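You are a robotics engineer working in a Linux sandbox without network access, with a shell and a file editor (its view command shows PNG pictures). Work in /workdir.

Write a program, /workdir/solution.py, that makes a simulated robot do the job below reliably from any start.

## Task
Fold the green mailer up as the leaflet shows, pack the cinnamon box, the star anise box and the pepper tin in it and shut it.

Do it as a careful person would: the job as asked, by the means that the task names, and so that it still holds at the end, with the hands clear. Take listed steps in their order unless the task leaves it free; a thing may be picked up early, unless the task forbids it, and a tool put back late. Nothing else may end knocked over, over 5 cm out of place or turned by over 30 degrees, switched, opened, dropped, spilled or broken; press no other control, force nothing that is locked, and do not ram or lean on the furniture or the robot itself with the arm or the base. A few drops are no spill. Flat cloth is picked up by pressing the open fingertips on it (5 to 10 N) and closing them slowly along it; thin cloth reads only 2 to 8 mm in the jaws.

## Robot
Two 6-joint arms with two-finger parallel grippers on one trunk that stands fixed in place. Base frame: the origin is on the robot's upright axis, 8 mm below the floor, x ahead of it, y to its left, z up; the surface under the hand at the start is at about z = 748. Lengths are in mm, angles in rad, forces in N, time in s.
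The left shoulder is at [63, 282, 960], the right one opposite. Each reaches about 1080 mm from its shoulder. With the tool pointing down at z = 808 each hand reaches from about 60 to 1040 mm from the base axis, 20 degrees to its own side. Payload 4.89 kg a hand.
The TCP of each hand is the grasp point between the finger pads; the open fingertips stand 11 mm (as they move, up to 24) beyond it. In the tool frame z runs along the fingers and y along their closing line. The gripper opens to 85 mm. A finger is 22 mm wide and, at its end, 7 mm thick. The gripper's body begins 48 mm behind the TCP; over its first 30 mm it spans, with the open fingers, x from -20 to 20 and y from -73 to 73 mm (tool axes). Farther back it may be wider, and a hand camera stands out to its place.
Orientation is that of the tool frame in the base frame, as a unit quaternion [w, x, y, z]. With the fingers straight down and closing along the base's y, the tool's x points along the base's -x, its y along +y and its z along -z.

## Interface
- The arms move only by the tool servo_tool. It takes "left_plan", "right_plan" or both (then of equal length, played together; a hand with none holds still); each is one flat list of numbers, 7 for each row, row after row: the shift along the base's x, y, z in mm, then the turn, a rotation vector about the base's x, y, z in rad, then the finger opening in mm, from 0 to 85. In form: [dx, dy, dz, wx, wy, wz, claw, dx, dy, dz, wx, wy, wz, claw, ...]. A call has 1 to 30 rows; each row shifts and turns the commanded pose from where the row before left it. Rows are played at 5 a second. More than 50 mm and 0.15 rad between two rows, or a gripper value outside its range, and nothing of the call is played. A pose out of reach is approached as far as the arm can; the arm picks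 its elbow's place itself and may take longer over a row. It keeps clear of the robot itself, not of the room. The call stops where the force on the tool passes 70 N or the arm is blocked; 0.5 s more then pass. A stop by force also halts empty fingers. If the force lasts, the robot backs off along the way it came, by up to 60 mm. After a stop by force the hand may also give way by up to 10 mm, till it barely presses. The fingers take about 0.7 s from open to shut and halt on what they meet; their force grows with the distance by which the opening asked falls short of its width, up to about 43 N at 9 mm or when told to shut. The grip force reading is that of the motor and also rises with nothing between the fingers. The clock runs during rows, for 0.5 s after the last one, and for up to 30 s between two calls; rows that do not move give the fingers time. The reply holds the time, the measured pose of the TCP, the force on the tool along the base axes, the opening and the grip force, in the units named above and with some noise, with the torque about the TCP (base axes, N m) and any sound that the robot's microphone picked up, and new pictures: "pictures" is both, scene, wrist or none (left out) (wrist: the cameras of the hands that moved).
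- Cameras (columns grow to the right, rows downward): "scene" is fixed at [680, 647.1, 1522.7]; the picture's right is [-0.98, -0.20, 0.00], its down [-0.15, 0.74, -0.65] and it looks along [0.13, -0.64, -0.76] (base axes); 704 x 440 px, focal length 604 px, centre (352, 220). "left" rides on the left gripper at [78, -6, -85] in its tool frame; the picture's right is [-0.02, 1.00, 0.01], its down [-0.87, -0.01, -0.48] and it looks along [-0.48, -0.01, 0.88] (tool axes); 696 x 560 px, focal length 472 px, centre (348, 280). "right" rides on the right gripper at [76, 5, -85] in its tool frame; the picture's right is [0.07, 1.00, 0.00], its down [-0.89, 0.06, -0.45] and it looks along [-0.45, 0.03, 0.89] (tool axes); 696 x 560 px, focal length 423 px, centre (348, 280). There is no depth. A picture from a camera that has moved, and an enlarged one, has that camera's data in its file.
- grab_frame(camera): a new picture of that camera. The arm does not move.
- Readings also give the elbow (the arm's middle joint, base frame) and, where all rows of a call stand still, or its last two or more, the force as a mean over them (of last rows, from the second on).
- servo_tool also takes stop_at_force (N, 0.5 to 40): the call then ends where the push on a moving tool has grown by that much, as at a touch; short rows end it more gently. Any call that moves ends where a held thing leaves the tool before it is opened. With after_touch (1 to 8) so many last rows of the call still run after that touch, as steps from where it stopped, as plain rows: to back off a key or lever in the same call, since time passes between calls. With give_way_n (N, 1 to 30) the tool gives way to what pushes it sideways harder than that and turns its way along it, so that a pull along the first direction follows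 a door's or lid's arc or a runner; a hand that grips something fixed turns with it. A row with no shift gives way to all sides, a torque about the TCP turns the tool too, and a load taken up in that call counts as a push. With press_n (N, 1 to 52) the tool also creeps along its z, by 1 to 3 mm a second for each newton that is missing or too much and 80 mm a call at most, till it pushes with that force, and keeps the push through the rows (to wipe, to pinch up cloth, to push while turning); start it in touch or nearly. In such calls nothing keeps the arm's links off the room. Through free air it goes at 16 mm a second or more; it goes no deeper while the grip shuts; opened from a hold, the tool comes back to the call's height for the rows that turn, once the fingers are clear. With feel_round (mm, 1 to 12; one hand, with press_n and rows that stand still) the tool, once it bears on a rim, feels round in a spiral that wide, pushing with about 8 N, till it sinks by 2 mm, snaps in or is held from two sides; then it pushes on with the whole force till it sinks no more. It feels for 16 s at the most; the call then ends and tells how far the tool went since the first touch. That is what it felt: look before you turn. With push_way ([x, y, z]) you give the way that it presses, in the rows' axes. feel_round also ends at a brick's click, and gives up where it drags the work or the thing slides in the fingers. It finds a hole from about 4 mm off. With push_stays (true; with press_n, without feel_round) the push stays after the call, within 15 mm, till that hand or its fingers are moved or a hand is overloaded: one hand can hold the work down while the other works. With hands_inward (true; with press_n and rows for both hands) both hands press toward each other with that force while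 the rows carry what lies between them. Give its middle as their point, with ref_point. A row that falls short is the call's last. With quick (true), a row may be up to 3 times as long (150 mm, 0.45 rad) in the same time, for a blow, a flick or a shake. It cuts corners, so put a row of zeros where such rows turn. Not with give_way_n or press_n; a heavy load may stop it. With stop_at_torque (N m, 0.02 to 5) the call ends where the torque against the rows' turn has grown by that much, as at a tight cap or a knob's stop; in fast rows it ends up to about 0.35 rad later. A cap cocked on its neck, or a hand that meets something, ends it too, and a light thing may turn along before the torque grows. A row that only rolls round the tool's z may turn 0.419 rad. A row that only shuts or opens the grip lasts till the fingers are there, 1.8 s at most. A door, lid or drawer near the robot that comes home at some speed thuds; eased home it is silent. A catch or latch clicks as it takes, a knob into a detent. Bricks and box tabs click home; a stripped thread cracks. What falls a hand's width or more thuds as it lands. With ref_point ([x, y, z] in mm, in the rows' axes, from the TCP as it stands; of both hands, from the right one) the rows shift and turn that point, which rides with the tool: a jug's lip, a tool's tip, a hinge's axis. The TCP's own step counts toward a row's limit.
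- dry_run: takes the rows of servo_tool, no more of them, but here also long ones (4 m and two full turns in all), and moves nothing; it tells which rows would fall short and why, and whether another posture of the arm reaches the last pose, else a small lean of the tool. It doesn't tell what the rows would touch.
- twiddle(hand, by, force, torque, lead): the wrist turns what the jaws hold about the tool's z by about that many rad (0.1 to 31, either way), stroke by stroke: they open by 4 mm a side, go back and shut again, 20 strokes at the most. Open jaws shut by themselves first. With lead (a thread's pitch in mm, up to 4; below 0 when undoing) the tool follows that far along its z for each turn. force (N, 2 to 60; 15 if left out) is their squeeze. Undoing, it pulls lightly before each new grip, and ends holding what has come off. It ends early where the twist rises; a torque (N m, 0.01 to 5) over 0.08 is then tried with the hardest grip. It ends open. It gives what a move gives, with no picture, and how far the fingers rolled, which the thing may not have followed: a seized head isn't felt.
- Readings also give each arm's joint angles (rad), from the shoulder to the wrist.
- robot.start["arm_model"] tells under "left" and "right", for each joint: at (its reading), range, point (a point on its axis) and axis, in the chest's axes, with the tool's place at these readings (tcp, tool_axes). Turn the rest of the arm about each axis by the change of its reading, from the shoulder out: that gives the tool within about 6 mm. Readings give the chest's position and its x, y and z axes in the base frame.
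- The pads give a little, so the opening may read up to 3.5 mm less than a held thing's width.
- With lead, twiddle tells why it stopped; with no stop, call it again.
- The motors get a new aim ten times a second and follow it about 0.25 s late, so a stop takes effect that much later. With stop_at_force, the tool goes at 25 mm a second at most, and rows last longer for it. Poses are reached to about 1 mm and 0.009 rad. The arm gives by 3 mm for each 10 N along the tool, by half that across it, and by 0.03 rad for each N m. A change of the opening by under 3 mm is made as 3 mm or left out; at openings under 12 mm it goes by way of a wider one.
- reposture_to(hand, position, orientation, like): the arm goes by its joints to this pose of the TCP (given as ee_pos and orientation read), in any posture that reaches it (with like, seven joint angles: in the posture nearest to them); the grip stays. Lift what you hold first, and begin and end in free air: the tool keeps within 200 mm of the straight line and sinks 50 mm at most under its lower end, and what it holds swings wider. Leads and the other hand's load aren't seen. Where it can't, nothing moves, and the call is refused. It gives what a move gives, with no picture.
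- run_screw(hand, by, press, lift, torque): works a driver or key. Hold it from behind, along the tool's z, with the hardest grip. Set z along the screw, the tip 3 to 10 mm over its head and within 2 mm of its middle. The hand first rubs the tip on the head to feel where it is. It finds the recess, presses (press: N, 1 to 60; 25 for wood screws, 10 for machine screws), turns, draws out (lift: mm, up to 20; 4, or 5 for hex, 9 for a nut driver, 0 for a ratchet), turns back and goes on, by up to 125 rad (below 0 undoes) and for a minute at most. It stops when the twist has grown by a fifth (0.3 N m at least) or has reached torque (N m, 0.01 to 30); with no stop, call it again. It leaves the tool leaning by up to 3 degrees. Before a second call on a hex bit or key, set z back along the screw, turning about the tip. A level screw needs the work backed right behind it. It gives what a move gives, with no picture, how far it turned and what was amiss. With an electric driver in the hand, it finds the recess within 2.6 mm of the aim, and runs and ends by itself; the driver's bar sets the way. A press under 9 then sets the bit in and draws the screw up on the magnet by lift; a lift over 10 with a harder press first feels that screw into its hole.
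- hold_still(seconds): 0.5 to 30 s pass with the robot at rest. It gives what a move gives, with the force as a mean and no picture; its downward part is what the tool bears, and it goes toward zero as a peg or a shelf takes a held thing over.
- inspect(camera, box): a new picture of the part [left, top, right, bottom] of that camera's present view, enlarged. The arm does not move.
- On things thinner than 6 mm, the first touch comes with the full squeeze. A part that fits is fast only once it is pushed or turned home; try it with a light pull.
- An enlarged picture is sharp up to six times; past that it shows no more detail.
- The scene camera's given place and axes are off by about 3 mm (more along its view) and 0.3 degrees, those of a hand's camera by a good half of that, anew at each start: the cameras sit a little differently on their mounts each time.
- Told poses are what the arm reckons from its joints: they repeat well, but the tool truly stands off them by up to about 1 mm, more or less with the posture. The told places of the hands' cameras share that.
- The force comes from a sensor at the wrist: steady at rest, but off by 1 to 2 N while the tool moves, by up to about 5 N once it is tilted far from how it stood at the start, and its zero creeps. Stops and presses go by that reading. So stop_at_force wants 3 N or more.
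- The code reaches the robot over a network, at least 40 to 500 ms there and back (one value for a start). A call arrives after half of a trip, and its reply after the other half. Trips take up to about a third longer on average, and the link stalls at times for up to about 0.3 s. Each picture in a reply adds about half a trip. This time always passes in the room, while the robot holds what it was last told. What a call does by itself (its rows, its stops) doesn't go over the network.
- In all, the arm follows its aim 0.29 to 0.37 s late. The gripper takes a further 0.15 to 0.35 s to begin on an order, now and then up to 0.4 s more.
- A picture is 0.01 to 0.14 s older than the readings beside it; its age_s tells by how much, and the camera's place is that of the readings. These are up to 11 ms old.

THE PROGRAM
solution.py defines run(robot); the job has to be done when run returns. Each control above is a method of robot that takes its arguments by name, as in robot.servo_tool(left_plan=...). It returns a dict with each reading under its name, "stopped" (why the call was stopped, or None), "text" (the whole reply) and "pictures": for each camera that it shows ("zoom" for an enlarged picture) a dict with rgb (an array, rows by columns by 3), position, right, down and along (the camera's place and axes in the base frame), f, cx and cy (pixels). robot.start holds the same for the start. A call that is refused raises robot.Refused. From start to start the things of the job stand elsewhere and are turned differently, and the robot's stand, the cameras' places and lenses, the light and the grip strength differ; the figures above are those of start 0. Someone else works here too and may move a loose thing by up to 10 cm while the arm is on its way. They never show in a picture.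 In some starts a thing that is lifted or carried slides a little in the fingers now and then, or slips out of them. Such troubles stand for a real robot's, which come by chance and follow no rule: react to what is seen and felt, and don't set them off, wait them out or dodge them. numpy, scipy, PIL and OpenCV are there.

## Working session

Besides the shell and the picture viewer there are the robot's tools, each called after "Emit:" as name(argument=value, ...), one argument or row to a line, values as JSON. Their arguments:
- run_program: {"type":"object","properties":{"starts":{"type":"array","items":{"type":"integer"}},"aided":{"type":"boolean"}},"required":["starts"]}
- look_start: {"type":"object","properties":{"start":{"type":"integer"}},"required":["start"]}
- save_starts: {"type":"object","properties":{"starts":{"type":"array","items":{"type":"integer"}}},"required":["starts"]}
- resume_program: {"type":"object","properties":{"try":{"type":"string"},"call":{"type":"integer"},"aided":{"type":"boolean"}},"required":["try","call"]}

Start 0 reads:
time: 0.0
left_ee_pos: [647.8, 298.4, 1071.6]
left_orientation: [0.001, 0.002, 1.0, 0.0]
left_ft_force: [0.0, 0.0, 0.0]
left_wrist_torque: [0.0, 0.0, 0.0]
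left_gripper_width: 85.3
left_grasp_force: 0.0
left_joint angles: [-0.021, 0.23, 0.0, 1.494, 1.726, 1.571, -0.024]
left_elbow: [158.1, 415.1, 1374.0]
right_ee_pos: [538.1, -267.1, 1050.5]
right_orientation: [0.0, 0.001, 1.0, 0.0]
right_ft_force: [0.0, 0.0, 0.0]
right_wrist_torque: [0.0, 0.0, 0.0]
right_gripper_width: 85.3
right_grasp_force: 0.1
right_joint angles: [0.04, 0.007, 0.0, 1.803, 1.81, 1.571, 0.04]
right_elbow: [61.9, -413.0, 1385.1]
chest position: [0.0, 0.2, 959.9]
chest axes: [[1.0, -0.0005, 0.0], [0.0005, 1.0, 0.0], [0.0, 0.0, 1.0]]
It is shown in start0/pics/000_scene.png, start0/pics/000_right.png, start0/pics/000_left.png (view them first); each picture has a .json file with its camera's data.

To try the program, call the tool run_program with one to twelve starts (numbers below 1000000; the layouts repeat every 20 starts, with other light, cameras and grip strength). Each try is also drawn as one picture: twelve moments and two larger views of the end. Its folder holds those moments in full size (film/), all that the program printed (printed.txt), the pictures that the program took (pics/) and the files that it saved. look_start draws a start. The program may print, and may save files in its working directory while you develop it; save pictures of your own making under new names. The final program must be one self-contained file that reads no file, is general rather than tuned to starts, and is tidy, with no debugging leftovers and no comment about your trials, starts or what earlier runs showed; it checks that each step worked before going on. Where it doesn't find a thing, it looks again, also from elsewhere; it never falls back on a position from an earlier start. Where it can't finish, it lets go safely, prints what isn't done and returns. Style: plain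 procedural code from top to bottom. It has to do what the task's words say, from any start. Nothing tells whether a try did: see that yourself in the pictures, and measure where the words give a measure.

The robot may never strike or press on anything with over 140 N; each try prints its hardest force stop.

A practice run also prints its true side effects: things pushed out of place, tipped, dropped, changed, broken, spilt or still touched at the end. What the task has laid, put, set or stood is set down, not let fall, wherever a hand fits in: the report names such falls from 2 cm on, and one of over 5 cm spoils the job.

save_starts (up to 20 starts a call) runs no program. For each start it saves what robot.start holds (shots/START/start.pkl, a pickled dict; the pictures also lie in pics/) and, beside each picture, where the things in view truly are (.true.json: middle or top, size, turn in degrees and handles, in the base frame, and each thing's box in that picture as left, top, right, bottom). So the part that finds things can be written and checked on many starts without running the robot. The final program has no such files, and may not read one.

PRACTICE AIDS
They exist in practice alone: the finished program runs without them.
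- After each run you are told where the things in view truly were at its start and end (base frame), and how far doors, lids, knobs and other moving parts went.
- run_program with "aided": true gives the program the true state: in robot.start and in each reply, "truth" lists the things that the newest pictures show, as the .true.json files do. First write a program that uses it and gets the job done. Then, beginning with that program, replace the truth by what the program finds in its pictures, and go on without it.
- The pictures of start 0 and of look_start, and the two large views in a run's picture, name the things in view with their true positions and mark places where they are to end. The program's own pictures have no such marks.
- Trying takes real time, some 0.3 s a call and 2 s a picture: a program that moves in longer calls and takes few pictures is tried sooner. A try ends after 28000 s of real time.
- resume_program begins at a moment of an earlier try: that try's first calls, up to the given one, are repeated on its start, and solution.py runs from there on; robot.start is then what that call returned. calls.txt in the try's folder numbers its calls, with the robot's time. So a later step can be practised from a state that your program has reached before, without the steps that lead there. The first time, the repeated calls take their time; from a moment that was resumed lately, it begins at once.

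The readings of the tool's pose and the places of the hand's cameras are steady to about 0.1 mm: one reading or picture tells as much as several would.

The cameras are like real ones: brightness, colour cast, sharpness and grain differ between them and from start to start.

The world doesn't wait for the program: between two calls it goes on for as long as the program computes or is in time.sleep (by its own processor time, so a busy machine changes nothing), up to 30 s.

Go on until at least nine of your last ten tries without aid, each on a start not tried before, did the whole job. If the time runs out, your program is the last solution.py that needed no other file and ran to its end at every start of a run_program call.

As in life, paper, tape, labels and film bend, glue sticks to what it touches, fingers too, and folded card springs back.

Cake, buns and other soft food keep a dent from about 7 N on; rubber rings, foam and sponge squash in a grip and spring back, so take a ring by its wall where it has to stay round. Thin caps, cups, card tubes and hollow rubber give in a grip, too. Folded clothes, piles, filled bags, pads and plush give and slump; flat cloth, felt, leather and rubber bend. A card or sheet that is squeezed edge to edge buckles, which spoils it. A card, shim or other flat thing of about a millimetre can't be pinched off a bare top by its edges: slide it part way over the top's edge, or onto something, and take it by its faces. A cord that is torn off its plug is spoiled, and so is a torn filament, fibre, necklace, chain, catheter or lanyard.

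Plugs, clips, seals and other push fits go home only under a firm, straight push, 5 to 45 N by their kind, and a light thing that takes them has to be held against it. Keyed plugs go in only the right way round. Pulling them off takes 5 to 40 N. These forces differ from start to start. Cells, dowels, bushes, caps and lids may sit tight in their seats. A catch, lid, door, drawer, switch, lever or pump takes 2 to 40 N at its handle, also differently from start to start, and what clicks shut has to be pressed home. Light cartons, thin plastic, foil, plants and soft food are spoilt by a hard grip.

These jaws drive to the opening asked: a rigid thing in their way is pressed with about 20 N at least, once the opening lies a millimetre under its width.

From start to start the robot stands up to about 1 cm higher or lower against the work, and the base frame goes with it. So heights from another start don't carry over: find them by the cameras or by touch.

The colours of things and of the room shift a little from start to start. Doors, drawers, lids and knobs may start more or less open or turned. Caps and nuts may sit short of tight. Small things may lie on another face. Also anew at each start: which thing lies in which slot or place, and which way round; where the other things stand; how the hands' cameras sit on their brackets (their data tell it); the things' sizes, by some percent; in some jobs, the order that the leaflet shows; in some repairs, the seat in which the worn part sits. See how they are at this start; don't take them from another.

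```bash
cd /workdir && ls -laR . | head -50 && cat start0/pics/*.json
```

```text
.:
total 16
drwxr-xr-x  4 agent agent 4096 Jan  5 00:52 .
drwxr-xr-x 22 root  root  4096 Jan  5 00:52 ..
drwxr-xr-x  2 agent agent 4096 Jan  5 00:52 pics
drwxr-xr-x  3 agent agent 4096 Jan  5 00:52 start0

./pics:
total 8
drwxr-xr-x 2 agent agent 4096 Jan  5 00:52 .
drwxr-xr-x 4 agent agent 4096 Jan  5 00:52 ..

./start0:
total 12
drwxr-xr-x 3 agent agent 4096 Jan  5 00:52 .
drwxr-xr-x 4 agent agent 4096 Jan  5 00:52 ..
drwxr-xr-x 2 agent agent 4096 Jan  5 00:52 pics

./start0/pics:
total 1396
drwxr-xr-x 2 agent agent   4096 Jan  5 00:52 .
drwxr-xr-x 3 agent agent   4096 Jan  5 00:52 ..
-rw-r--r-- 1 agent agent    197 Jan  1  1970 000_left.json
-rw-r--r-- 1 agent agent 570917 Jan  1  1970 000_left.png
-rw-r--r-- 1 agent agent    198 Jan  1  1970 000_right.json
-rw-r--r-- 1 agent agent 383030 Jan  1  1970 000_right.png
-rw-r--r-- 1 agent agent    194 Jan  1  1970 000_scene.json
-rw-r--r-- 1 agent agent 450250 Jan  1  1970 000_scene.png
{"position": [569.5, 291.8, 1155.8], "right": [0.0203, 0.9998, -0.0068], "down": [0.8731, -0.0144, 0.4873], "along": [0.4871, -0.0158, -0.8732], "f": 472.2, "cx": 348.0, "cy": 280.0, "age_s": 0.03}{"position": [463.8, -261.3, 1135.8], "right": [-0.0649, 0.9979, -0.0021], "down": [0.8902, 0.0589, 0.4516], "along": [0.4508, 0.0275, -0.8922], "f": 423.4, "cx": 348.0, "cy": 280.0, "age_s": 0.047}{"position": [680.0, 647.1, 1522.7], "right": [-0.9801, -0.1984, 0.0], "down": [-0.1502, 0.7423, -0.653], "along": [0.1295, -0.64, -0.7574], "f": 604.4, "cx": 352.0, "cy": 220.0, "age_s": 0.097}
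```

View /workdir/start0/pics/000_scene.png

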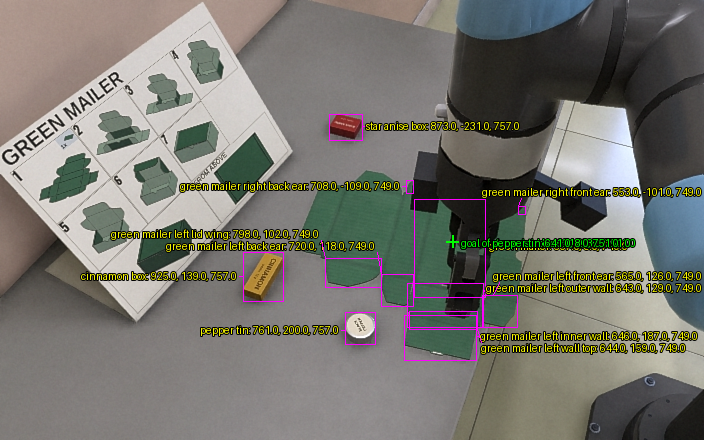

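View /workdir/start0/pics/000_right.png

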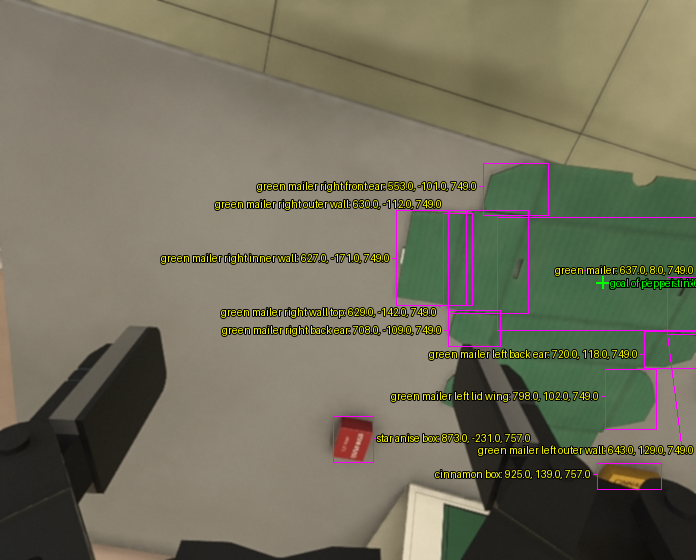

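View /workdir/start0/pics/000_left.png

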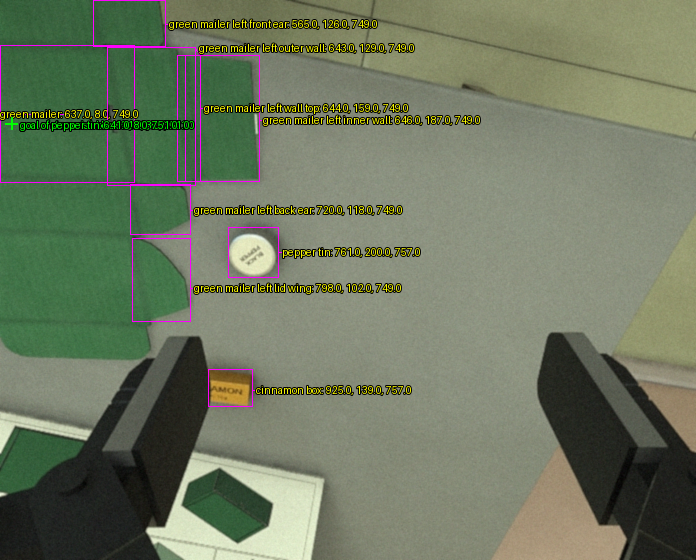

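Emit:
save_starts(
  starts=[0,1,2,3,4,5,6,7,8,9,10,11,12,13,14,15,16,17,18,19],
)

```text
shots/0: start.pkl, pics/000_scene.true.json, pics/000_right.true.json, pics/000_left.true.json
shots/1: start.pkl, pics/000_scene.true.json, pics/000_right.true.json, pics/000_left.true.json
shots/2: start.pkl, pics/000_scene.true.json, pics/000_right.true.json, pics/000_left.true.json
shots/3: start.pkl, pics/000_scene.true.json, pics/000_right.true.json, pics/000_left.true.json
shots/4: start.pkl, pics/000_scene.true.json, pics/000_right.true.json, pics/000_left.true.json
shots/5: start.pkl, pics/000_scene.true.json, pics/000_right.true.json, pics/000_left.true.json
shots/6: start.pkl, pics/000_scene.true.json, pics/000_right.true.json, pics/000_left.true.json
shots/7: start.pkl, pics/000_scene.true.json, pics/000_right.true.json, pics/000_left.true.json
shots/8: start.pkl, pics/000_scene.true.json, pics/000_right.true.json, pics/000_left.true.json
shots/9: start.pkl, pics/000_scene.true.json, pics/000_right.true.json, pics/000_left.true.json
shots/10: start.pkl, pics/000_scene.true.json, pics/000_right.true.json, pics/000_left.true.json
shots/11: start.pkl, pics/000_scene.true.json, pics/000_right.true.json, pics/000_left.true.json
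shots/12: start.pkl, pics/000_scene.true.json, pics/000_right.true.json, pics/000_left.true.json
shots/13: start.pkl, pics/000_scene.true.json, pics/000_right.true.json, pics/000_left.true.json
shots/14: start.pkl, pics/000_scene.true.json, pics/000_right.true.json, pics/000_left.true.json
shots/15: start.pkl, pics/000_scene.true.json, pics/000_right.true.json, pics/000_left.true.json
shots/16: start.pkl, pics/000_scene.true.json, pics/000_right.true.json, pics/000_left.true.json
shots/17: start.pkl, pics/000_scene.true.json, pics/000_right.true.json, pics/000_left.true.json
shots/18: start.pkl, pics/000_scene.true.json, pics/000_right.true.json, pics/000_left.true.json
shots/19: start.pkl, pics/000_scene.true.json, pics/000_right.true.json, pics/000_left.true.json
```

```bash
cd /workdir && ls -R shots | head -40; nproc; free -g; python3 -c "import cv2, scipy, numpy, PIL; print(cv2.__version__, scipy.__version__, numpy.__version__, PIL.__version__)"; pip list 2>/dev/null
```

```text
shots:
0
1
10
11
12
13
14
15
16
17
18
19
2
3
4
5
6
7
8
9

shots/0:
pics
start.pkl

shots/0/pics:
000_left.json
000_left.png
000_left.true.json
000_right.json
000_right.png
000_right.true.json
000_scene.json
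000_scene.png
000_scene.true.json

shots/1:
pics
start.pkl
2
               total        used        free      shared  buff/cache   available
Mem:               3           0           3           0           0           3
Swap:              0           0           0
4.12.0 1.16.1 2.3.5 12.3.0
```

```bash
cd /workdir && cat shots/0/pics/000_scene.true.json; echo; cat shots/0/pics/000_right.true.json; echo; python3 -c "
import pickle
d=pickle.load(open('shots/0/start.pkl','rb'))
for k,v in d.items():
    if k=='pictures':
        for c,p in v.items(): print(c,{a:(b if a!='rgb' else b.shape) for a,b in p.items()})
    else: print(k,':',v)
"
```

```text
{"time_s": 0.0, "things": [{"name": "green mailer", "centre": [637.0, 8.0, 749.0], "size": [188.0, 105.0, 3.0], "yaw": -93.0, "tilt": 0, "foot_top_z": [748.0, 751.0], "box": [414, 199, 485, 297]}, {"name": "cinnamon box", "centre": [925.0, 139.0, 757.0], "size": [75.0, 30.0, 19.0], "yaw": 80.0, "tilt": 0, "foot_top_z": [748.0, 766.0], "box": [243, 252, 283, 301]}, {"name": "green mailer inside", "top": [641.0, 8.0, 751.0], "size": [144.0, 78.0], "yaw": -93.0}, {"name": "star anise box", "centre": [873.0, -231.0, 757.0], "size": [51.0, 39.0, 19.0], "yaw": -9.0, "tilt": 0, "foot_top_z": [748.0, 767.0], "box": [329, 114, 362, 140]}, {"name": "pepper tin", "centre": [761.0, 200.0, 757.0], "size": [44.0, 44.0, 19.0], "yaw": -54.0, "tilt": 0, "foot_top_z": [748.0, 767.0], "box": [345, 312, 375, 344]}, {"name": "green mailer right inner wall", "centre": [627.0, -171.0, 749.0], "handles": [[626.0, -189.0, 749.0]], "moves": "turns", "axis": [-1.0, 0.05, 0.0], "pivot": [629.0, -145.0, 749.0], "now": 0.0, "shut_open": [90.0, 0.0]}, {"name": "green mailer right wall top", "centre": [629.0, -142.0, 749.0], "moves": "turns", "axis": [-1.0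, 0.05, 0.0], "pivot": [629.0, -138.0, 749.0], "now": -0.0, "shut_open": [90.0, 0.0]}, {"name": "green mailer left inner wall", "centre": [646.0, 187.0, 749.0], "handles": [[647.0, 206.0, 749.0]], "moves": "turns", "axis": [1.0, -0.05, 0.0], "pivot": [645.0, 162.0, 749.0], "now": 0.0, "shut_open": [90.0, 0.0], "box": [404, 315, 476, 360]}, {"name": "green mailer right front ear", "centre": [553.0, -101.0, 749.0], "handles": [[555.0, -119.0, 749.0]], "moves": "turns", "axis": [-1.0, 0.05, 0.0], "pivot": [552.0, -78.0, 749.0], "now": -0.0, "shut_open": [90.0, 0.0], "box": [518, 206, 525, 214]}, {"name": "green mailer right outer wall", "centre": [630.0, -112.0, 749.0], "moves": "turns", "axis": [-1.0, 0.05, 0.0], "pivot": [632.0, -86.0, 749.0], "now": -0.0, "shut_open": [90.0, 0.0]}, {"name": "green mailer left wall top", "centre": [644.0, 159.0, 749.0], "moves": "turns", "axis": [1.0, -0.05, 0.0], "pivot": [644.0, 155.0, 749.0], "now": -0.0, "shut_open": [90.0, 0.0], "box": [409, 311, 477, 329]}, {"name": "green mailer left outer wall", "centre": [643.0, 129.0, 749.0], "moves": "turns", "axis": [1.0, -0.05, 0.0], "pivot": [641.0, 102.0, 749.0], "now": -0.0, "shut_open": [90.0, 0.0], "box": [407, 283, 483, 327]}, {"name": "green mailer left front ear", "centre": [565.0, 126.0, 749.0], "handles": [[569.0, 143.0, 749.0]], "moves": "turns", "axis": [1.0, -0.05, 0.0], "pivot": [562.0, 103.0, 749.0], "now": -0.0, "shut_open": [90.0, 0.0], "box": [482, 295, 517, 327]}, {"name": "green mailer left back ear", "centre": [720.0, 118.0, 749.0], "handles": [[718.0, 135.0, 749.0]], "moves": "turns", "axis": [1.0, -0.05, 0.0], "pivot": [721.0, 95.0, 749.0], "now": 0.0, "shut_open": [90.0, 0.0], "box": [381, 274, 413, 306]}, {"name": "green mailer right back ear", "centre": [708.0, -109.0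, 749.0], "handles": [[704.0, -126.0, 749.0]], "moves": "turns", "axis": [-1.0, 0.05, 0.0], "pivot": [711.0, -86.0, 749.0], "now": 0.0, "shut_open": [90.0, 0.0], "box": [406, 180, 413, 193]}, {"name": "green mailer left lid wing", "centre": [798.0, 102.0, 749.0], "handles": [[810.0, 119.0, 749.0]], "moves": "turns", "axis": [1.0, -0.05, 0.0], "pivot": [795.0, 83.0, 749.0], "now": 0.0, "shut_open": [90.0, 0.0], "box": [325, 258, 381, 287]}]}
{"time_s": 0.0, "things": [{"name": "green mailer", "centre": [637.0, 8.0, 749.0], "size": [188.0, 105.0, 3.0], "yaw": -93.0, "tilt": 0, "foot_top_z": [748.0, 751.0], "box": [497, 217, 696, 330]}, {"name": "cinnamon box", "centre": [925.0, 139.0, 757.0], "size": [75.0, 30.0, 19.0], "yaw": 80.0, "tilt": 0, "foot_top_z": [748.0, 766.0], "box": [597, 463, 661, 489]}, {"name": "green mailer inside", "top": [641.0, 8.0, 751.0], "size": [144.0, 78.0], "yaw": -93.0}, {"name": "star anise box", "centre": [873.0, -231.0, 757.0], "size": [51.0, 39.0, 19.0], "yaw": -9.0, "tilt": 0, "foot_top_z": [748.0, 767.0], "box": [333, 416, 373, 462]}, {"name": "pepper tin", "centre": [761.0, 200.0, 757.0], "size": [44.0, 44.0, 19.0], "yaw": -54.0, "tilt": 0, "foot_top_z": [748.0, 767.0]}, {"name": "green mailer right inner wall", "centre": [627.0, -171.0, 749.0], "handles": [[626.0, -189.0, 749.0]], "moves": "turns", "axis": [-1.0, 0.05, 0.0], "pivot": [629.0, -145.0, 749.0], "now": 0.0, "shut_open": [90.0, 0.0], "box": [396, 210, 466, 305]}, {"name": "green mailer right wall top", "centre": [629.0, -142.0, 749.0], "moves": "turns", "axis": [-1.0, 0.05, 0.0], "pivot": [629.0, -138.0, 749.0], "now": -0.0, "shut_open": [90.0, 0.0], "box": [443, 213, 472, 305]}, {"name": "green mailer left inner wall", "centre": [646.0, 187.0, 749.0], "handles": [[647.0, 206.0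, 749.0]], "moves": "turns", "axis": [1.0, -0.05, 0.0], "pivot": [645.0, 162.0, 749.0], "now": 0.0, "shut_open": [90.0, 0.0]}, {"name": "green mailer right front ear", "centre": [553.0, -101.0, 749.0], "handles": [[555.0, -119.0, 749.0]], "moves": "turns", "axis": [-1.0, 0.05, 0.0], "pivot": [552.0, -78.0, 749.0], "now": -0.0, "shut_open": [90.0, 0.0], "box": [483, 163, 548, 215]}, {"name": "green mailer right outer wall", "centre": [630.0, -112.0, 749.0], "moves": "turns", "axis": [-1.0, 0.05, 0.0], "pivot": [632.0, -86.0, 749.0], "now": -0.0, "shut_open": [90.0, 0.0], "box": [448, 210, 528, 313]}, {"name": "green mailer left wall top", "centre": [644.0, 159.0, 749.0], "moves": "turns", "axis": [1.0, -0.05, 0.0], "pivot": [644.0, 155.0, 749.0], "now": -0.0, "shut_open": [90.0, 0.0]}, {"name": "green mailer left outer wall", "centre": [643.0, 129.0, 749.0], "moves": "turns", "axis": [1.0, -0.05, 0.0], "pivot": [641.0, 102.0, 749.0], "now": -0.0, "shut_open": [90.0, 0.0], "box": [667, 277, 696, 334]}, {"name": "green mailer left front ear", "centre": [565.0, 126.0, 749.0], "handles": [[569.0, 143.0, 749.0]], "moves": "turns", "axis": [1.0, -0.05, 0.0], "pivot": [562.0, 103.0, 749.0], "now": -0.0, "shut_open": [90.0, 0.0]}, {"name": "green mailer left back ear", "centre": [720.0, 118.0, 749.0], "handles": [[718.0, 135.0, 749.0]], "moves": "turns", "axis": [1.0, -0.05, 0.0], "pivot": [721.0, 95.0, 749.0], "now": 0.0, "shut_open": [90.0, 0.0], "box": [644, 331, 696, 368]}, {"name": "green mailer right back ear", "centre": [708.0, -109.0, 749.0], "handles": [[704.0, -126.0, 749.0]], "moves": "turns", "axis": [-1.0, 0.05, 0.0], "pivot": [711.0, -86.0, 749.0], "now": 0.0, "shut_open": [90.0, 0.0], "box": [448, 310, 500, 346]}, {"name": "green mailer left lid wing", "centre": [798.0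, 102.0, 749.0], "handles": [[810.0, 119.0, 749.0]], "moves": "turns", "axis": [1.0, -0.05, 0.0], "pivot": [795.0, 83.0, 749.0], "now": 0.0, "shut_open": [90.0, 0.0], "box": [605, 369, 656, 429]}]}
stopped : None
text : time: 0.0
left_ee_pos: [647.8, 298.4, 1071.6]
left_orientation: [0.001, 0.002, 1.0, 0.0]
left_ft_force: [0.0, 0.0, 0.0]
left_wrist_torque: [0.0, 0.0, 0.0]
left_gripper_width: 85.3
left_grasp_force: 0.0
left_joint angles: [-0.021, 0.23, 0.0, 1.494, 1.726, 1.571, -0.024]
left_elbow: [158.1, 415.1, 1374.0]
right_ee_pos: [538.1, -267.1, 1050.5]
right_orientation: [0.0, 0.001, 1.0, 0.0]
right_ft_force: [0.0, 0.0, 0.0]
right_wrist_torque: [0.0, 0.0, 0.0]
right_gripper_width: 85.3
right_grasp_force: 0.1
right_joint angles: [0.04, 0.007, 0.0, 1.803, 1.81, 1.571, 0.04]
right_elbow: [61.9, -413.0, 1385.1]
chest position: [0.0, 0.2, 959.9]
chest axes: [[1.0, -0.0005, 0.0], [0.0005, 1.0, 0.0], [0.0, 0.0, 1.0]]
time : 0.0
left_ee_pos : [647.8, 298.4, 1071.6]
left_orientation : [0.001, 0.002, 1.0, 0.0]
left_ft_force : [0.0, 0.0, 0.0]
left_wrist_torque : [0.0, 0.0, 0.0]
left_gripper_width : 85.3
left_grasp_force : 0.0
left_joint angles : [-0.021, 0.23, 0.0, 1.494, 1.726, 1.571, -0.024]
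left_elbow : [158.1, 415.1, 1374.0]
right_ee_pos : [538.1, -267.1, 1050.5]
right_orientation : [0.0, 0.001, 1.0, 0.0]
right_ft_force : [0.0, 0.0, 0.0]
right_wrist_torque : [0.0, 0.0, 0.0]
right_gripper_width : 85.3
right_grasp_force : 0.1
right_joint angles : [0.04, 0.007, 0.0, 1.803, 1.81, 1.571, 0.04]
right_elbow : [61.9, -413.0, 1385.1]
chest position : [0.0, 0.2, 959.9]
chest axes : [[1.0, -0.0005, 0.0], [0.0005, 1.0, 0.0], [0.0, 0.0, 1.0]]
scene {'position': array([ 680. ,  647.1, 1522.7]), 'right': array([-0.9801, -0.1984,  0.    ]), 'down': array([-0.1502,  0.7423, -0.653 ]), 'along': array([ 0.1295, -0.64  , -0.7574]), 'f': 604.4, 'cx': 352.0, 'cy': 220.0, 'age_s': 0.097, 'rgb': (440, 704, 3)}
right {'position': array([ 463.8, -261.3, 1135.8]), 'right': array([-0.0649,  0.9979, -0.0021]), 'down': array([0.8902, 0.0589, 0.4516]), 'along': array([ 0.4508,  0.0275, -0.8922]), 'f': 423.4, 'cx': 348.0, 'cy': 280.0, 'age_s': 0.047, 'rgb': (560, 696, 3)}
left {'position': array([ 569.5,  291.8, 1155.8]), 'right': array([ 0.0203,  0.9998, -0.0068]), 'down': array([ 0.8731, -0.0144,  0.4873]), 'along': array([ 0.4871, -0.0158, -0.8732]), 'f': 472.2, 'cx': 348.0, 'cy': 280.0, 'age_s': 0.03, 'rgb': (560, 696, 3)}
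arm_model : {'left': {'at': [-0.02147, 0.23091, 0.0, 1.49383, 1.72596, 1.57132, -0.02374], 'range': [[-2.96706, 2.96706], [-1.65806, 1.95477], [0.0, 0.0], [0.03491, 2.86234], [-1.15192, 4.76475], [-2.96706, 2.96706], [-3.05433, 3.05433]], 'point': [[60.0, 420.0, 0.0], [63.0, 282.0, 0.0], [63.0, 282.0, 0.0], [157.4, 415.1, 413.7], [544.7, 423.4, 353.6], [547.4, 296.4, 353.6], [647.5, 298.6, 253.7]], 'axis': [[0.0, 0.0, -1.0], [-0.0214, 0.9998, 0.0], [0.0, 0.0, 0.0], [-0.0214, 0.9998, 0.0], [0.0214, -0.9998, 0.0], [0.9998, 0.0214, 0.0013], [-0.0012, -0.0005, 1.0]], 'slides': [False, False, False, False, False, False, False], 'tcp': [647.7, 298.7, 111.7], 'tool_axes': [[-1.0, 0.0023, -0.0012], [0.0023, 1.0, 0.0005], [0.0012, 0.0005, -1.0]]}, 'right': {'at': [0.03997, 0.00663, 0.0, 1.80293, 1.81026, 1.57115, 0.04049], 'range': [[-2.96706, 2.96706], [-1.65806, 1.95477], [0.0, 0.0], [0.03491, 2.86234], [-1.15192, 4.76475], [-2.96706, 2.96706], [-3.05433, 3.05433]], 'point': [[60.0, -420.0, 0.0], [54.5, -282.1, 0.0], [54.5, -282.1, 0.0], [62.6, -412.9, 425.0], [443.1, -397.7, 332.3], [438.1, -270.8, 332.3], [538.1, -266.8, 232.3]], 'axis': [[0.0, 0.0, 1.0], [-0.0399, 0.9992, 0.0], [0.0, 0.0, 0.0], [-0.0399, 0.9992, 0.0], [0.0399, -0.9992, 0.0], [-0.9992, -0.0399, -0.0007], [0.0007, -0.0003, -1.0]], 'slides': [False, False, False, False, False, False, False], 'tcp': [538.2, -266.9, 90.3], 'tool_axes': [[-1.0, 0.0005, -0.0007], [0.0005, 1.0, -0.0003], [0.0007, -0.0003, -1.0]]}}
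```

View /workdir/shots/0/pics/000_scene.png

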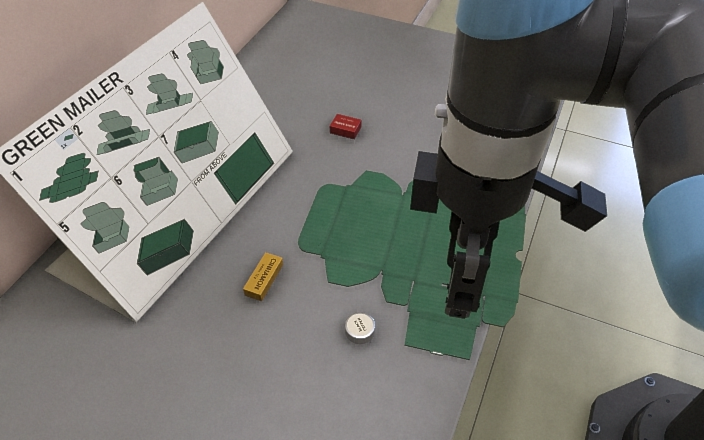

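```bash
cd /workdir && mkdir -p dev && python3 -c "
from PIL import Image
for k in range(2):
    W=Image.new('RGB',(704*3,440*3))
    for i in range(9):
        s=1+k*9+i
        W.paste(Image.open(f'shots/{s}/pics/000_scene.png'),((i%3)*704,(i//3)*440))
    W.save(f'dev/m{k}.png')
"
python3 - <<'E'
import json,pickle
for s in range(20):
    T={}
    for c in ('scene','left','right'):
        for t in json.load(open(f'/workdir/shots/{s}/pics/000_{c}.true.json'))['things']:
            T[t['name']]=t
    d=pickle.load(open(f'/workdir/shots/{s}/start.pkl','rb'))
    print(s, 'scene',d['pictures']['scene']['position'], d['pictures']['scene']['f'], d['pictures']['left']['f'], d['pictures']['right']['f'], 'L',d['left_ee_pos'],'R',d['right_ee_pos'])
    for n in T:
        if 'moves' not in T[n]:
            t=T[n]; print('    ',n,t.get('centre',t.get('top')),t['size'],t['yaw'],t.get('foot_top_z'))
    if s==19: print(list(T))
E
```

```text
0 scene [ 680.   647.1 1522.7] 604.4 472.2 423.4 L [647.8, 298.4, 1071.6] R [538.1, -267.1, 1050.5]
     green mailer [637.0, 8.0, 749.0] [188.0, 105.0, 3.0] -93.0 [748.0, 751.0]
     cinnamon box [925.0, 139.0, 757.0] [75.0, 30.0, 19.0] 80.0 [748.0, 766.0]
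     green mailer inside [641.0, 8.0, 751.0] [144.0, 78.0] -93.0 None
     star anise box [873.0, -231.0, 757.0] [51.0, 39.0, 19.0] -9.0 [748.0, 767.0]
     pepper tin [761.0, 200.0, 757.0] [44.0, 44.0, 19.0] -54.0 [748.0, 767.0]
1 scene [ 313.5  364.  1605.6] 467.1 474.3 434.8 L [561.6, 236.9, 977.1] R [583.9, -273.9, 988.2]
     green mailer [675.0, -47.0, 737.0] [187.0, 111.0, 3.0] 58.0 [735.0, 738.0]
     cinnamon box [544.0, 247.0, 743.0] [74.0, 30.0, 17.0] -175.0 [735.0, 752.0]
     green mailer inside [671.0, -44.0, 738.0] [143.0, 84.0] 58.0 None
     star anise box [827.0, -248.0, 745.0] [48.0, 37.0, 19.0] -85.0 [735.0, 754.0]
     pepper tin [691.0, 184.0, 744.0] [43.0, 43.0, 18.0] 67.0 [735.0, 754.0]
2 scene [ 255.3  453.6 1601.9] 533.8 402.2 453.9 L [708.0, 385.9, 1006.3] R [650.5, -184.7, 1041.7]
     green mailer [685.0, 19.0, 738.0] [180.0, 113.0, 3.0] -55.0 [736.0, 739.0]
     cinnamon box [674.0, -313.0, 746.0] [73.0, 29.0, 19.0] 80.0 [736.0, 755.0]
     green mailer inside [688.0, 21.0, 739.0] [136.0, 86.0] -55.0 None
     star anise box [550.0, 256.0, 746.0] [54.0, 41.0, 19.0] 27.0 [736.0, 755.0]
     pepper tin [645.0, 316.0, 745.0] [48.0, 48.0, 19.0] -60.0 [736.0, 755.0]
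3 scene [ 216.   734.1 1406.4] 604.4 422.6 490.7 L [694.8, 369.7, 995.0] R [689.0, -301.2, 1007.1]
     green mailer [510.0, -5.0, 746.0] [170.0, 104.0, 3.0] -113.0 [745.0, 748.0]
     cinnamon box [361.0, 278.0, 754.0] [71.0, 29.0, 18.0] 50.0 [745.0, 763.0]
     green mailer inside [513.0, -6.0, 748.0] [126.0, 77.0] -113.0 None
     star anise box [406.0, 156.0, 754.0] [49.0, 37.0, 18.0] 127.0 [745.0, 763.0]
     pepper tin [594.0, -270.0, 754.0] [45.0, 45.0, 19.0] -101.0 [745.0, 764.0]
     mailer leaflet [888.0, -37.0, 878.0] [420.0, 193.0, 265.0] -91.0 [745.0, 1010.0]
4 scene [ 233.9  331.8 1735.9] 495.3 404.5 407.8 L [561.4, 482.8, 999.9] R [555.2, -78.0, 1020.2]
     green mailer [421.0, 63.0, 735.0] [177.0, 102.0, 3.0] -81.0 [734.0, 737.0]
     cinnamon box [483.0, 298.0, 743.0] [75.0, 30.0, 19.0] 33.0 [734.0, 753.0]
     green mailer inside [425.0, 64.0, 737.0] [133.0, 76.0] -81.0 None
     star anise box [474.0, -241.0, 742.0] [54.0, 42.0, 18.0] -34.0 [734.0, 751.0]
     pepper tin [335.0, 376.0, 743.0] [44.0, 44.0, 18.0] 0.0 [734.0, 752.0]
     mailer leaflet [809.0, 82.0, 866.0] [420.0, 193.0, 265.0] -84.0 [734.0, 999.0]
5 scene [ 151.1 -692.8 1342.7] 465.0 488.8 404.2 L [573.9, 373.0, 1050.0] R [551.6, -101.6, 1082.9]
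     green mailer [354.0, 35.0, 743.0] [181.0, 102.0, 3.0] -90.0 [742.0, 745.0]
     cinnamon box [360.0, 323.0, 751.0] [70.0, 28.0, 18.0] -90.0 [742.0, 760.0]
     green mailer inside [357.0, 35.0, 745.0] [136.0, 76.0] -90.0 None
     star anise box [353.0, -318.0, 750.0] [48.0, 37.0, 17.0] 71.0 [742.0, 759.0]
     pepper tin [523.0, 255.0, 751.0] [44.0, 44.0, 18.0] -138.0 [742.0, 760.0]
     mailer leaflet [774.0, 96.0, 874.0] [420.0, 193.0, 265.0] -81.0 [742.0, 1007.0]
6 scene [ 593.2 -612.2 1564. ] 454.9 474.8 483.8 L [516.5, 318.7, 1012.4] R [541.2, -146.7, 992.1]
     green mailer [735.0, 25.0, 743.0] [160.0, 114.0, 3.0] -75.0 [742.0, 745.0]
     cinnamon box [863.0, 254.0, 751.0] [80.0, 32.0, 19.0] -160.0 [742.0, 761.0]
     green mailer inside [739.0, 26.0, 745.0] [115.0, 87.0] -75.0 None
     star anise box [631.0, 321.0, 750.0] [52.0, 40.0, 17.0] 130.0 [742.0, 758.0]
     pepper tin [763.0, -349.0, 751.0] [45.0, 45.0, 18.0] 84.0 [742.0, 760.0]
7 scene [-280.2 1051.6 2065. ] 604.4 478.0 416.5 L [618.5, 484.2, 1061.4] R [691.5, -220.4, 1017.4]
     green mailer [437.0, 43.0, 745.0] [161.0, 111.0, 3.0] -99.0 [744.0, 747.0]
     cinnamon box [435.0, 343.0, 753.0] [79.0, 32.0, 19.0] 153.0 [744.0, 763.0]
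     green mailer inside [441.0, 43.0, 747.0] [116.0, 85.0] -99.0 None
     star anise box [346.0, 267.0, 753.0] [49.0, 38.0, 18.0] -74.0 [744.0, 762.0]
     pepper tin [390.0, -273.0, 753.0] [43.0, 43.0, 18.0] -78.0 [744.0, 762.0]
     mailer leaflet [800.0, -100.0, 876.0] [420.0, 193.0, 265.0] -99.0 [744.0, 1009.0]
8 scene [  160.1 -1382.7  1801.4] 604.4 464.1 477.9 L [573.1, 403.1, 1000.3] R [685.6, -219.7, 1002.8]
     green mailer [646.0, 115.0, 749.0] [169.0, 112.0, 3.0] -82.0 [747.0, 750.0]
     cinnamon box [637.0, -393.0, 756.0] [70.0, 28.0, 17.0] 141.0 [747.0, 764.0]
     green mailer inside [650.0, 115.0, 750.0] [125.0, 85.0] -82.0 None
     star anise box [518.0, 273.0, 756.0] [48.0, 37.0, 18.0] 108.0 [747.0, 765.0]
     pepper tin [653.0, 375.0, 756.0] [48.0, 48.0, 18.0] 6.0 [747.0, 765.0]
9 scene [ 159.2 -527.  1434.7] 604.4 476.9 485.9 L [573.7, 302.4, 979.6] R [540.5, -149.4, 1068.2]
     green mailer [584.0, 18.0, 732.0] [178.0, 107.0, 3.0] -100.0 [730.0, 733.0]
     cinnamon box [738.0, 213.0, 739.0] [74.0, 30.0, 17.0] 139.0 [730.0, 747.0]
     green mailer inside [589.0, 18.0, 733.0] [134.0, 80.0] -100.0 None
     star anise box [603.0, 369.0, 739.0] [51.0, 39.0, 17.0] 61.0 [730.0, 747.0]
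     pepper tin [618.0, -360.0, 739.0] [46.0, 46.0, 18.0] 90.0 [730.0, 748.0]
10 scene [ 568.7 -511.  1563.1] 500.4 492.7 450.5 L [597.9, 257.9, 966.8] R [529.8, -182.6, 1042.6]
     green mailer [795.0, 31.0, 732.0] [172.0, 99.0, 3.0] -70.0 [731.0, 734.0]
     cinnamon box [718.0, 309.0, 741.0] [70.0, 28.0, 19.0] 61.0 [731.0, 750.0]
     green mailer inside [799.0, 32.0, 734.0] [128.0, 72.0] -70.0 None
     star anise box [828.0, 237.0, 739.0] [54.0, 41.0, 17.0] 37.0 [731.0, 748.0]
     pepper tin [752.0, -267.0, 741.0] [45.0, 45.0, 19.0] 130.0 [731.0, 750.0]
11 scene [ 174.9  301.8 1739.2] 495.7 455.4 425.0 L [503.2, 338.8, 1017.0] R [598.2, -139.8, 1011.1]
     green mailer [440.0, -52.0, 732.0] [182.0, 109.0, 3.0] -59.0 [731.0, 734.0]
     cinnamon box [357.0, 254.0, 739.0] [77.0, 31.0, 17.0] -132.0 [731.0, 748.0]
     green mailer inside [444.0, -49.0, 734.0] [137.0, 83.0] -59.0 None
     star anise box [428.0, 377.0, 739.0] [55.0, 42.0, 18.0] 49.0 [731.0, 748.0]
     pepper tin [329.0, -224.0, 739.0] [43.0, 43.0, 17.0] -160.0 [731.0, 748.0]
     mailer leaflet [822.0, 28.0, 863.0] [420.0, 193.0, 265.0] -95.0 [731.0, 996.0]
12 scene [ 161.4 -243.6 1599.7] 524.3 407.4 469.4 L [575.6, 282.3, 969.5] R [650.0, -284.3, 1074.9]
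     green mailer [597.0, -12.0, 735.0] [178.0, 107.0, 3.0] -131.0 [734.0, 737.0]
     cinnamon box [779.0, 248.0, 742.0] [72.0, 29.0, 17.0] 108.0 [734.0, 751.0]
     green mailer inside [601.0, -15.0, 737.0] [134.0, 80.0] -131.0 None
     star anise box [678.0, 238.0, 743.0] [55.0, 43.0, 18.0] 147.0 [734.0, 752.0]
     pepper tin [512.0, -266.0, 744.0] [48.0, 48.0, 19.0] -155.0 [734.0, 753.0]
     mailer leaflet [919.0, -205.0, 867.0] [420.0, 193.0, 265.0] -105.0 [734.0, 999.0]
13 scene [ 260.   489.1 1603.5] 583.3 488.4 420.5 L [660.1, 448.2, 992.8] R [573.5, -181.3, 1072.2]
     green mailer [665.0, 73.0, 739.0] [170.0, 100.0, 3.0] -104.0 [738.0, 741.0]
     cinnamon box [724.0, -356.0, 747.0] [71.0, 28.0, 18.0] -151.0 [738.0, 756.0]
     green mailer inside [669.0, 73.0, 741.0] [126.0, 74.0] -104.0 None
     star anise box [573.0, 270.0, 747.0] [52.0, 40.0, 17.0] 45.0 [738.0, 755.0]
     pepper tin [758.0, 295.0, 747.0] [48.0, 48.0, 17.0] -114.0 [738.0, 755.0]
14 scene [ 274.4 -969.9 1531.2] 604.4 420.4 450.2 L [575.3, 225.6, 995.0] R [598.4, -163.0, 1068.6]
     green mailer [662.0, 26.0, 732.0] [191.0, 108.0, 3.0] -88.0 [730.0, 733.0]
     cinnamon box [748.0, -293.0, 740.0] [70.0, 28.0, 19.0] 147.0 [730.0, 749.0]
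     green mailer inside [667.0, 26.0, 733.0] [146.0, 81.0] -88.0 None
     star anise box [857.0, 236.0, 739.0] [52.0, 40.0, 17.0] -5.0 [730.0, 748.0]
     pepper tin [625.0, 286.0, 739.0] [44.0, 44.0, 17.0] 14.0 [730.0, 747.0]
15 scene [ 200.8  739.3 1398.9] 500.8 476.3 453.4 L [658.0, 280.1, 1020.9] R [696.3, -261.8, 1003.1]
     green mailer [434.0, -64.0, 734.0] [179.0, 103.0, 3.0] -93.0 [733.0, 736.0]
     cinnamon box [566.0, 238.0, 742.0] [79.0, 31.0, 19.0] 101.0 [733.0, 751.0]
     green mailer inside [438.0, -65.0, 736.0] [134.0, 76.0] -93.0 None
     star anise box [513.0, 370.0, 741.0] [50.0, 38.0, 18.0] -126.0 [733.0, 750.0]
     pepper tin [419.0, -296.0, 741.0] [43.0, 43.0, 18.0] -52.0 [733.0, 750.0]
     mailer leaflet [822.0, 5.0, 865.0] [420.0, 193.0, 265.0] -92.0 [733.0, 998.0]
16 scene [ 245.5 -111.6 1763.3] 441.1 437.1 439.2 L [674.4, 333.4, 977.9] R [579.8, -212.0, 1061.9]
     green mailer [417.0, -52.0, 741.0] [171.0, 114.0, 3.0] -52.0 [739.0, 742.0]
     cinnamon box [390.0, 239.0, 749.0] [81.0, 32.0, 18.0] -177.0 [739.0, 758.0]
     green mailer inside [420.0, -49.0, 742.0] [127.0, 87.0] -52.0 None
     star anise box [317.0, -290.0, 749.0] [49.0, 38.0, 19.0] 76.0 [739.0, 759.0]
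     pepper tin [527.0, 253.0, 748.0] [46.0, 46.0, 17.0] 102.0 [739.0, 757.0]
     mailer leaflet [776.0, 30.0, 872.0] [420.0, 193.0, 265.0] -91.0 [739.0, 1005.0]
17 scene [ 701.7  710.6 1873.4] 604.4 490.2 491.9 L [693.6, 262.1, 985.9] R [542.2, -143.9, 1054.7]
     green mailer [760.0, 12.0, 734.0] [181.0, 111.0, 3.0] -160.0 [732.0, 735.0]
     cinnamon box [926.0, 184.0, 742.0] [70.0, 28.0, 18.0] 139.0 [732.0, 751.0]
     green mailer inside [762.0, 8.0, 735.0] [136.0, 84.0] -160.0 None
     star anise box [528.0, -204.0, 741.0] [51.0, 39.0, 17.0] 165.0 [732.0, 749.0]
     pepper tin [840.0, 263.0, 742.0] [48.0, 48.0, 19.0] 31.0 [732.0, 751.0]
18 scene [ 144.7  119.1 1744. ] 602.8 434.6 497.6 L [646.0, 330.3, 995.8] R [547.2, -120.3, 1068.3]
     green mailer [381.0, -8.0, 735.0] [169.0, 102.0, 3.0] -80.0 [733.0, 736.0]
     cinnamon box [308.0, 247.0, 743.0] [75.0, 30.0, 19.0] -21.0 [733.0, 752.0]
     green mailer inside [385.0, -7.0, 736.0] [124.0, 75.0] -80.0 None
     star anise box [500.0, 264.0, 743.0] [54.0, 41.0, 19.0] -19.0 [733.0, 752.0]
     pepper tin [419.0, -268.0, 742.0] [43.0, 43.0, 17.0] -146.0 [733.0, 750.0]
     mailer leaflet [832.0, -79.0, 866.0] [420.0, 193.0, 265.0] -88.0 [733.0, 999.0]
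19 scene [ 142.9  697.5 1387.1] 587.6 460.5 425.1 L [519.9, 209.5, 1072.2] R [683.3, -290.5, 1031.2]
     green mailer [494.0, -29.0, 745.0] [190.0, 111.0, 3.0] -101.0 [744.0, 747.0]
     cinnamon box [372.0, -318.0, 752.0] [72.0, 29.0, 17.0] -6.0 [744.0, 760.0]
     green mailer inside [499.0, -30.0, 747.0] [146.0, 85.0] -101.0 None
     star anise box [662.0, 318.0, 752.0] [56.0, 43.0, 17.0] 53.0 [744.0, 761.0]
     pepper tin [712.0, 132.0, 752.0] [49.0, 49.0, 17.0] 137.0 [744.0, 761.0]
     mailer leaflet [884.0, -159.0, 876.0] [420.0, 193.0, 265.0] -108.0 [744.0, 1009.0]
['green mailer', 'cinnamon box', 'green mailer inside', 'star anise box', 'pepper tin', 'mailer leaflet', 'green mailer right lid wing', 'green mailer left inner wall', 'green mailer left wall top', 'green mailer right back ear', 'green mailer left outer wall', 'green mailer left front ear', 'green mailer tuck flap', 'green mailer left back ear', 'green mailer lid', 'green mailer right inner wall']
```

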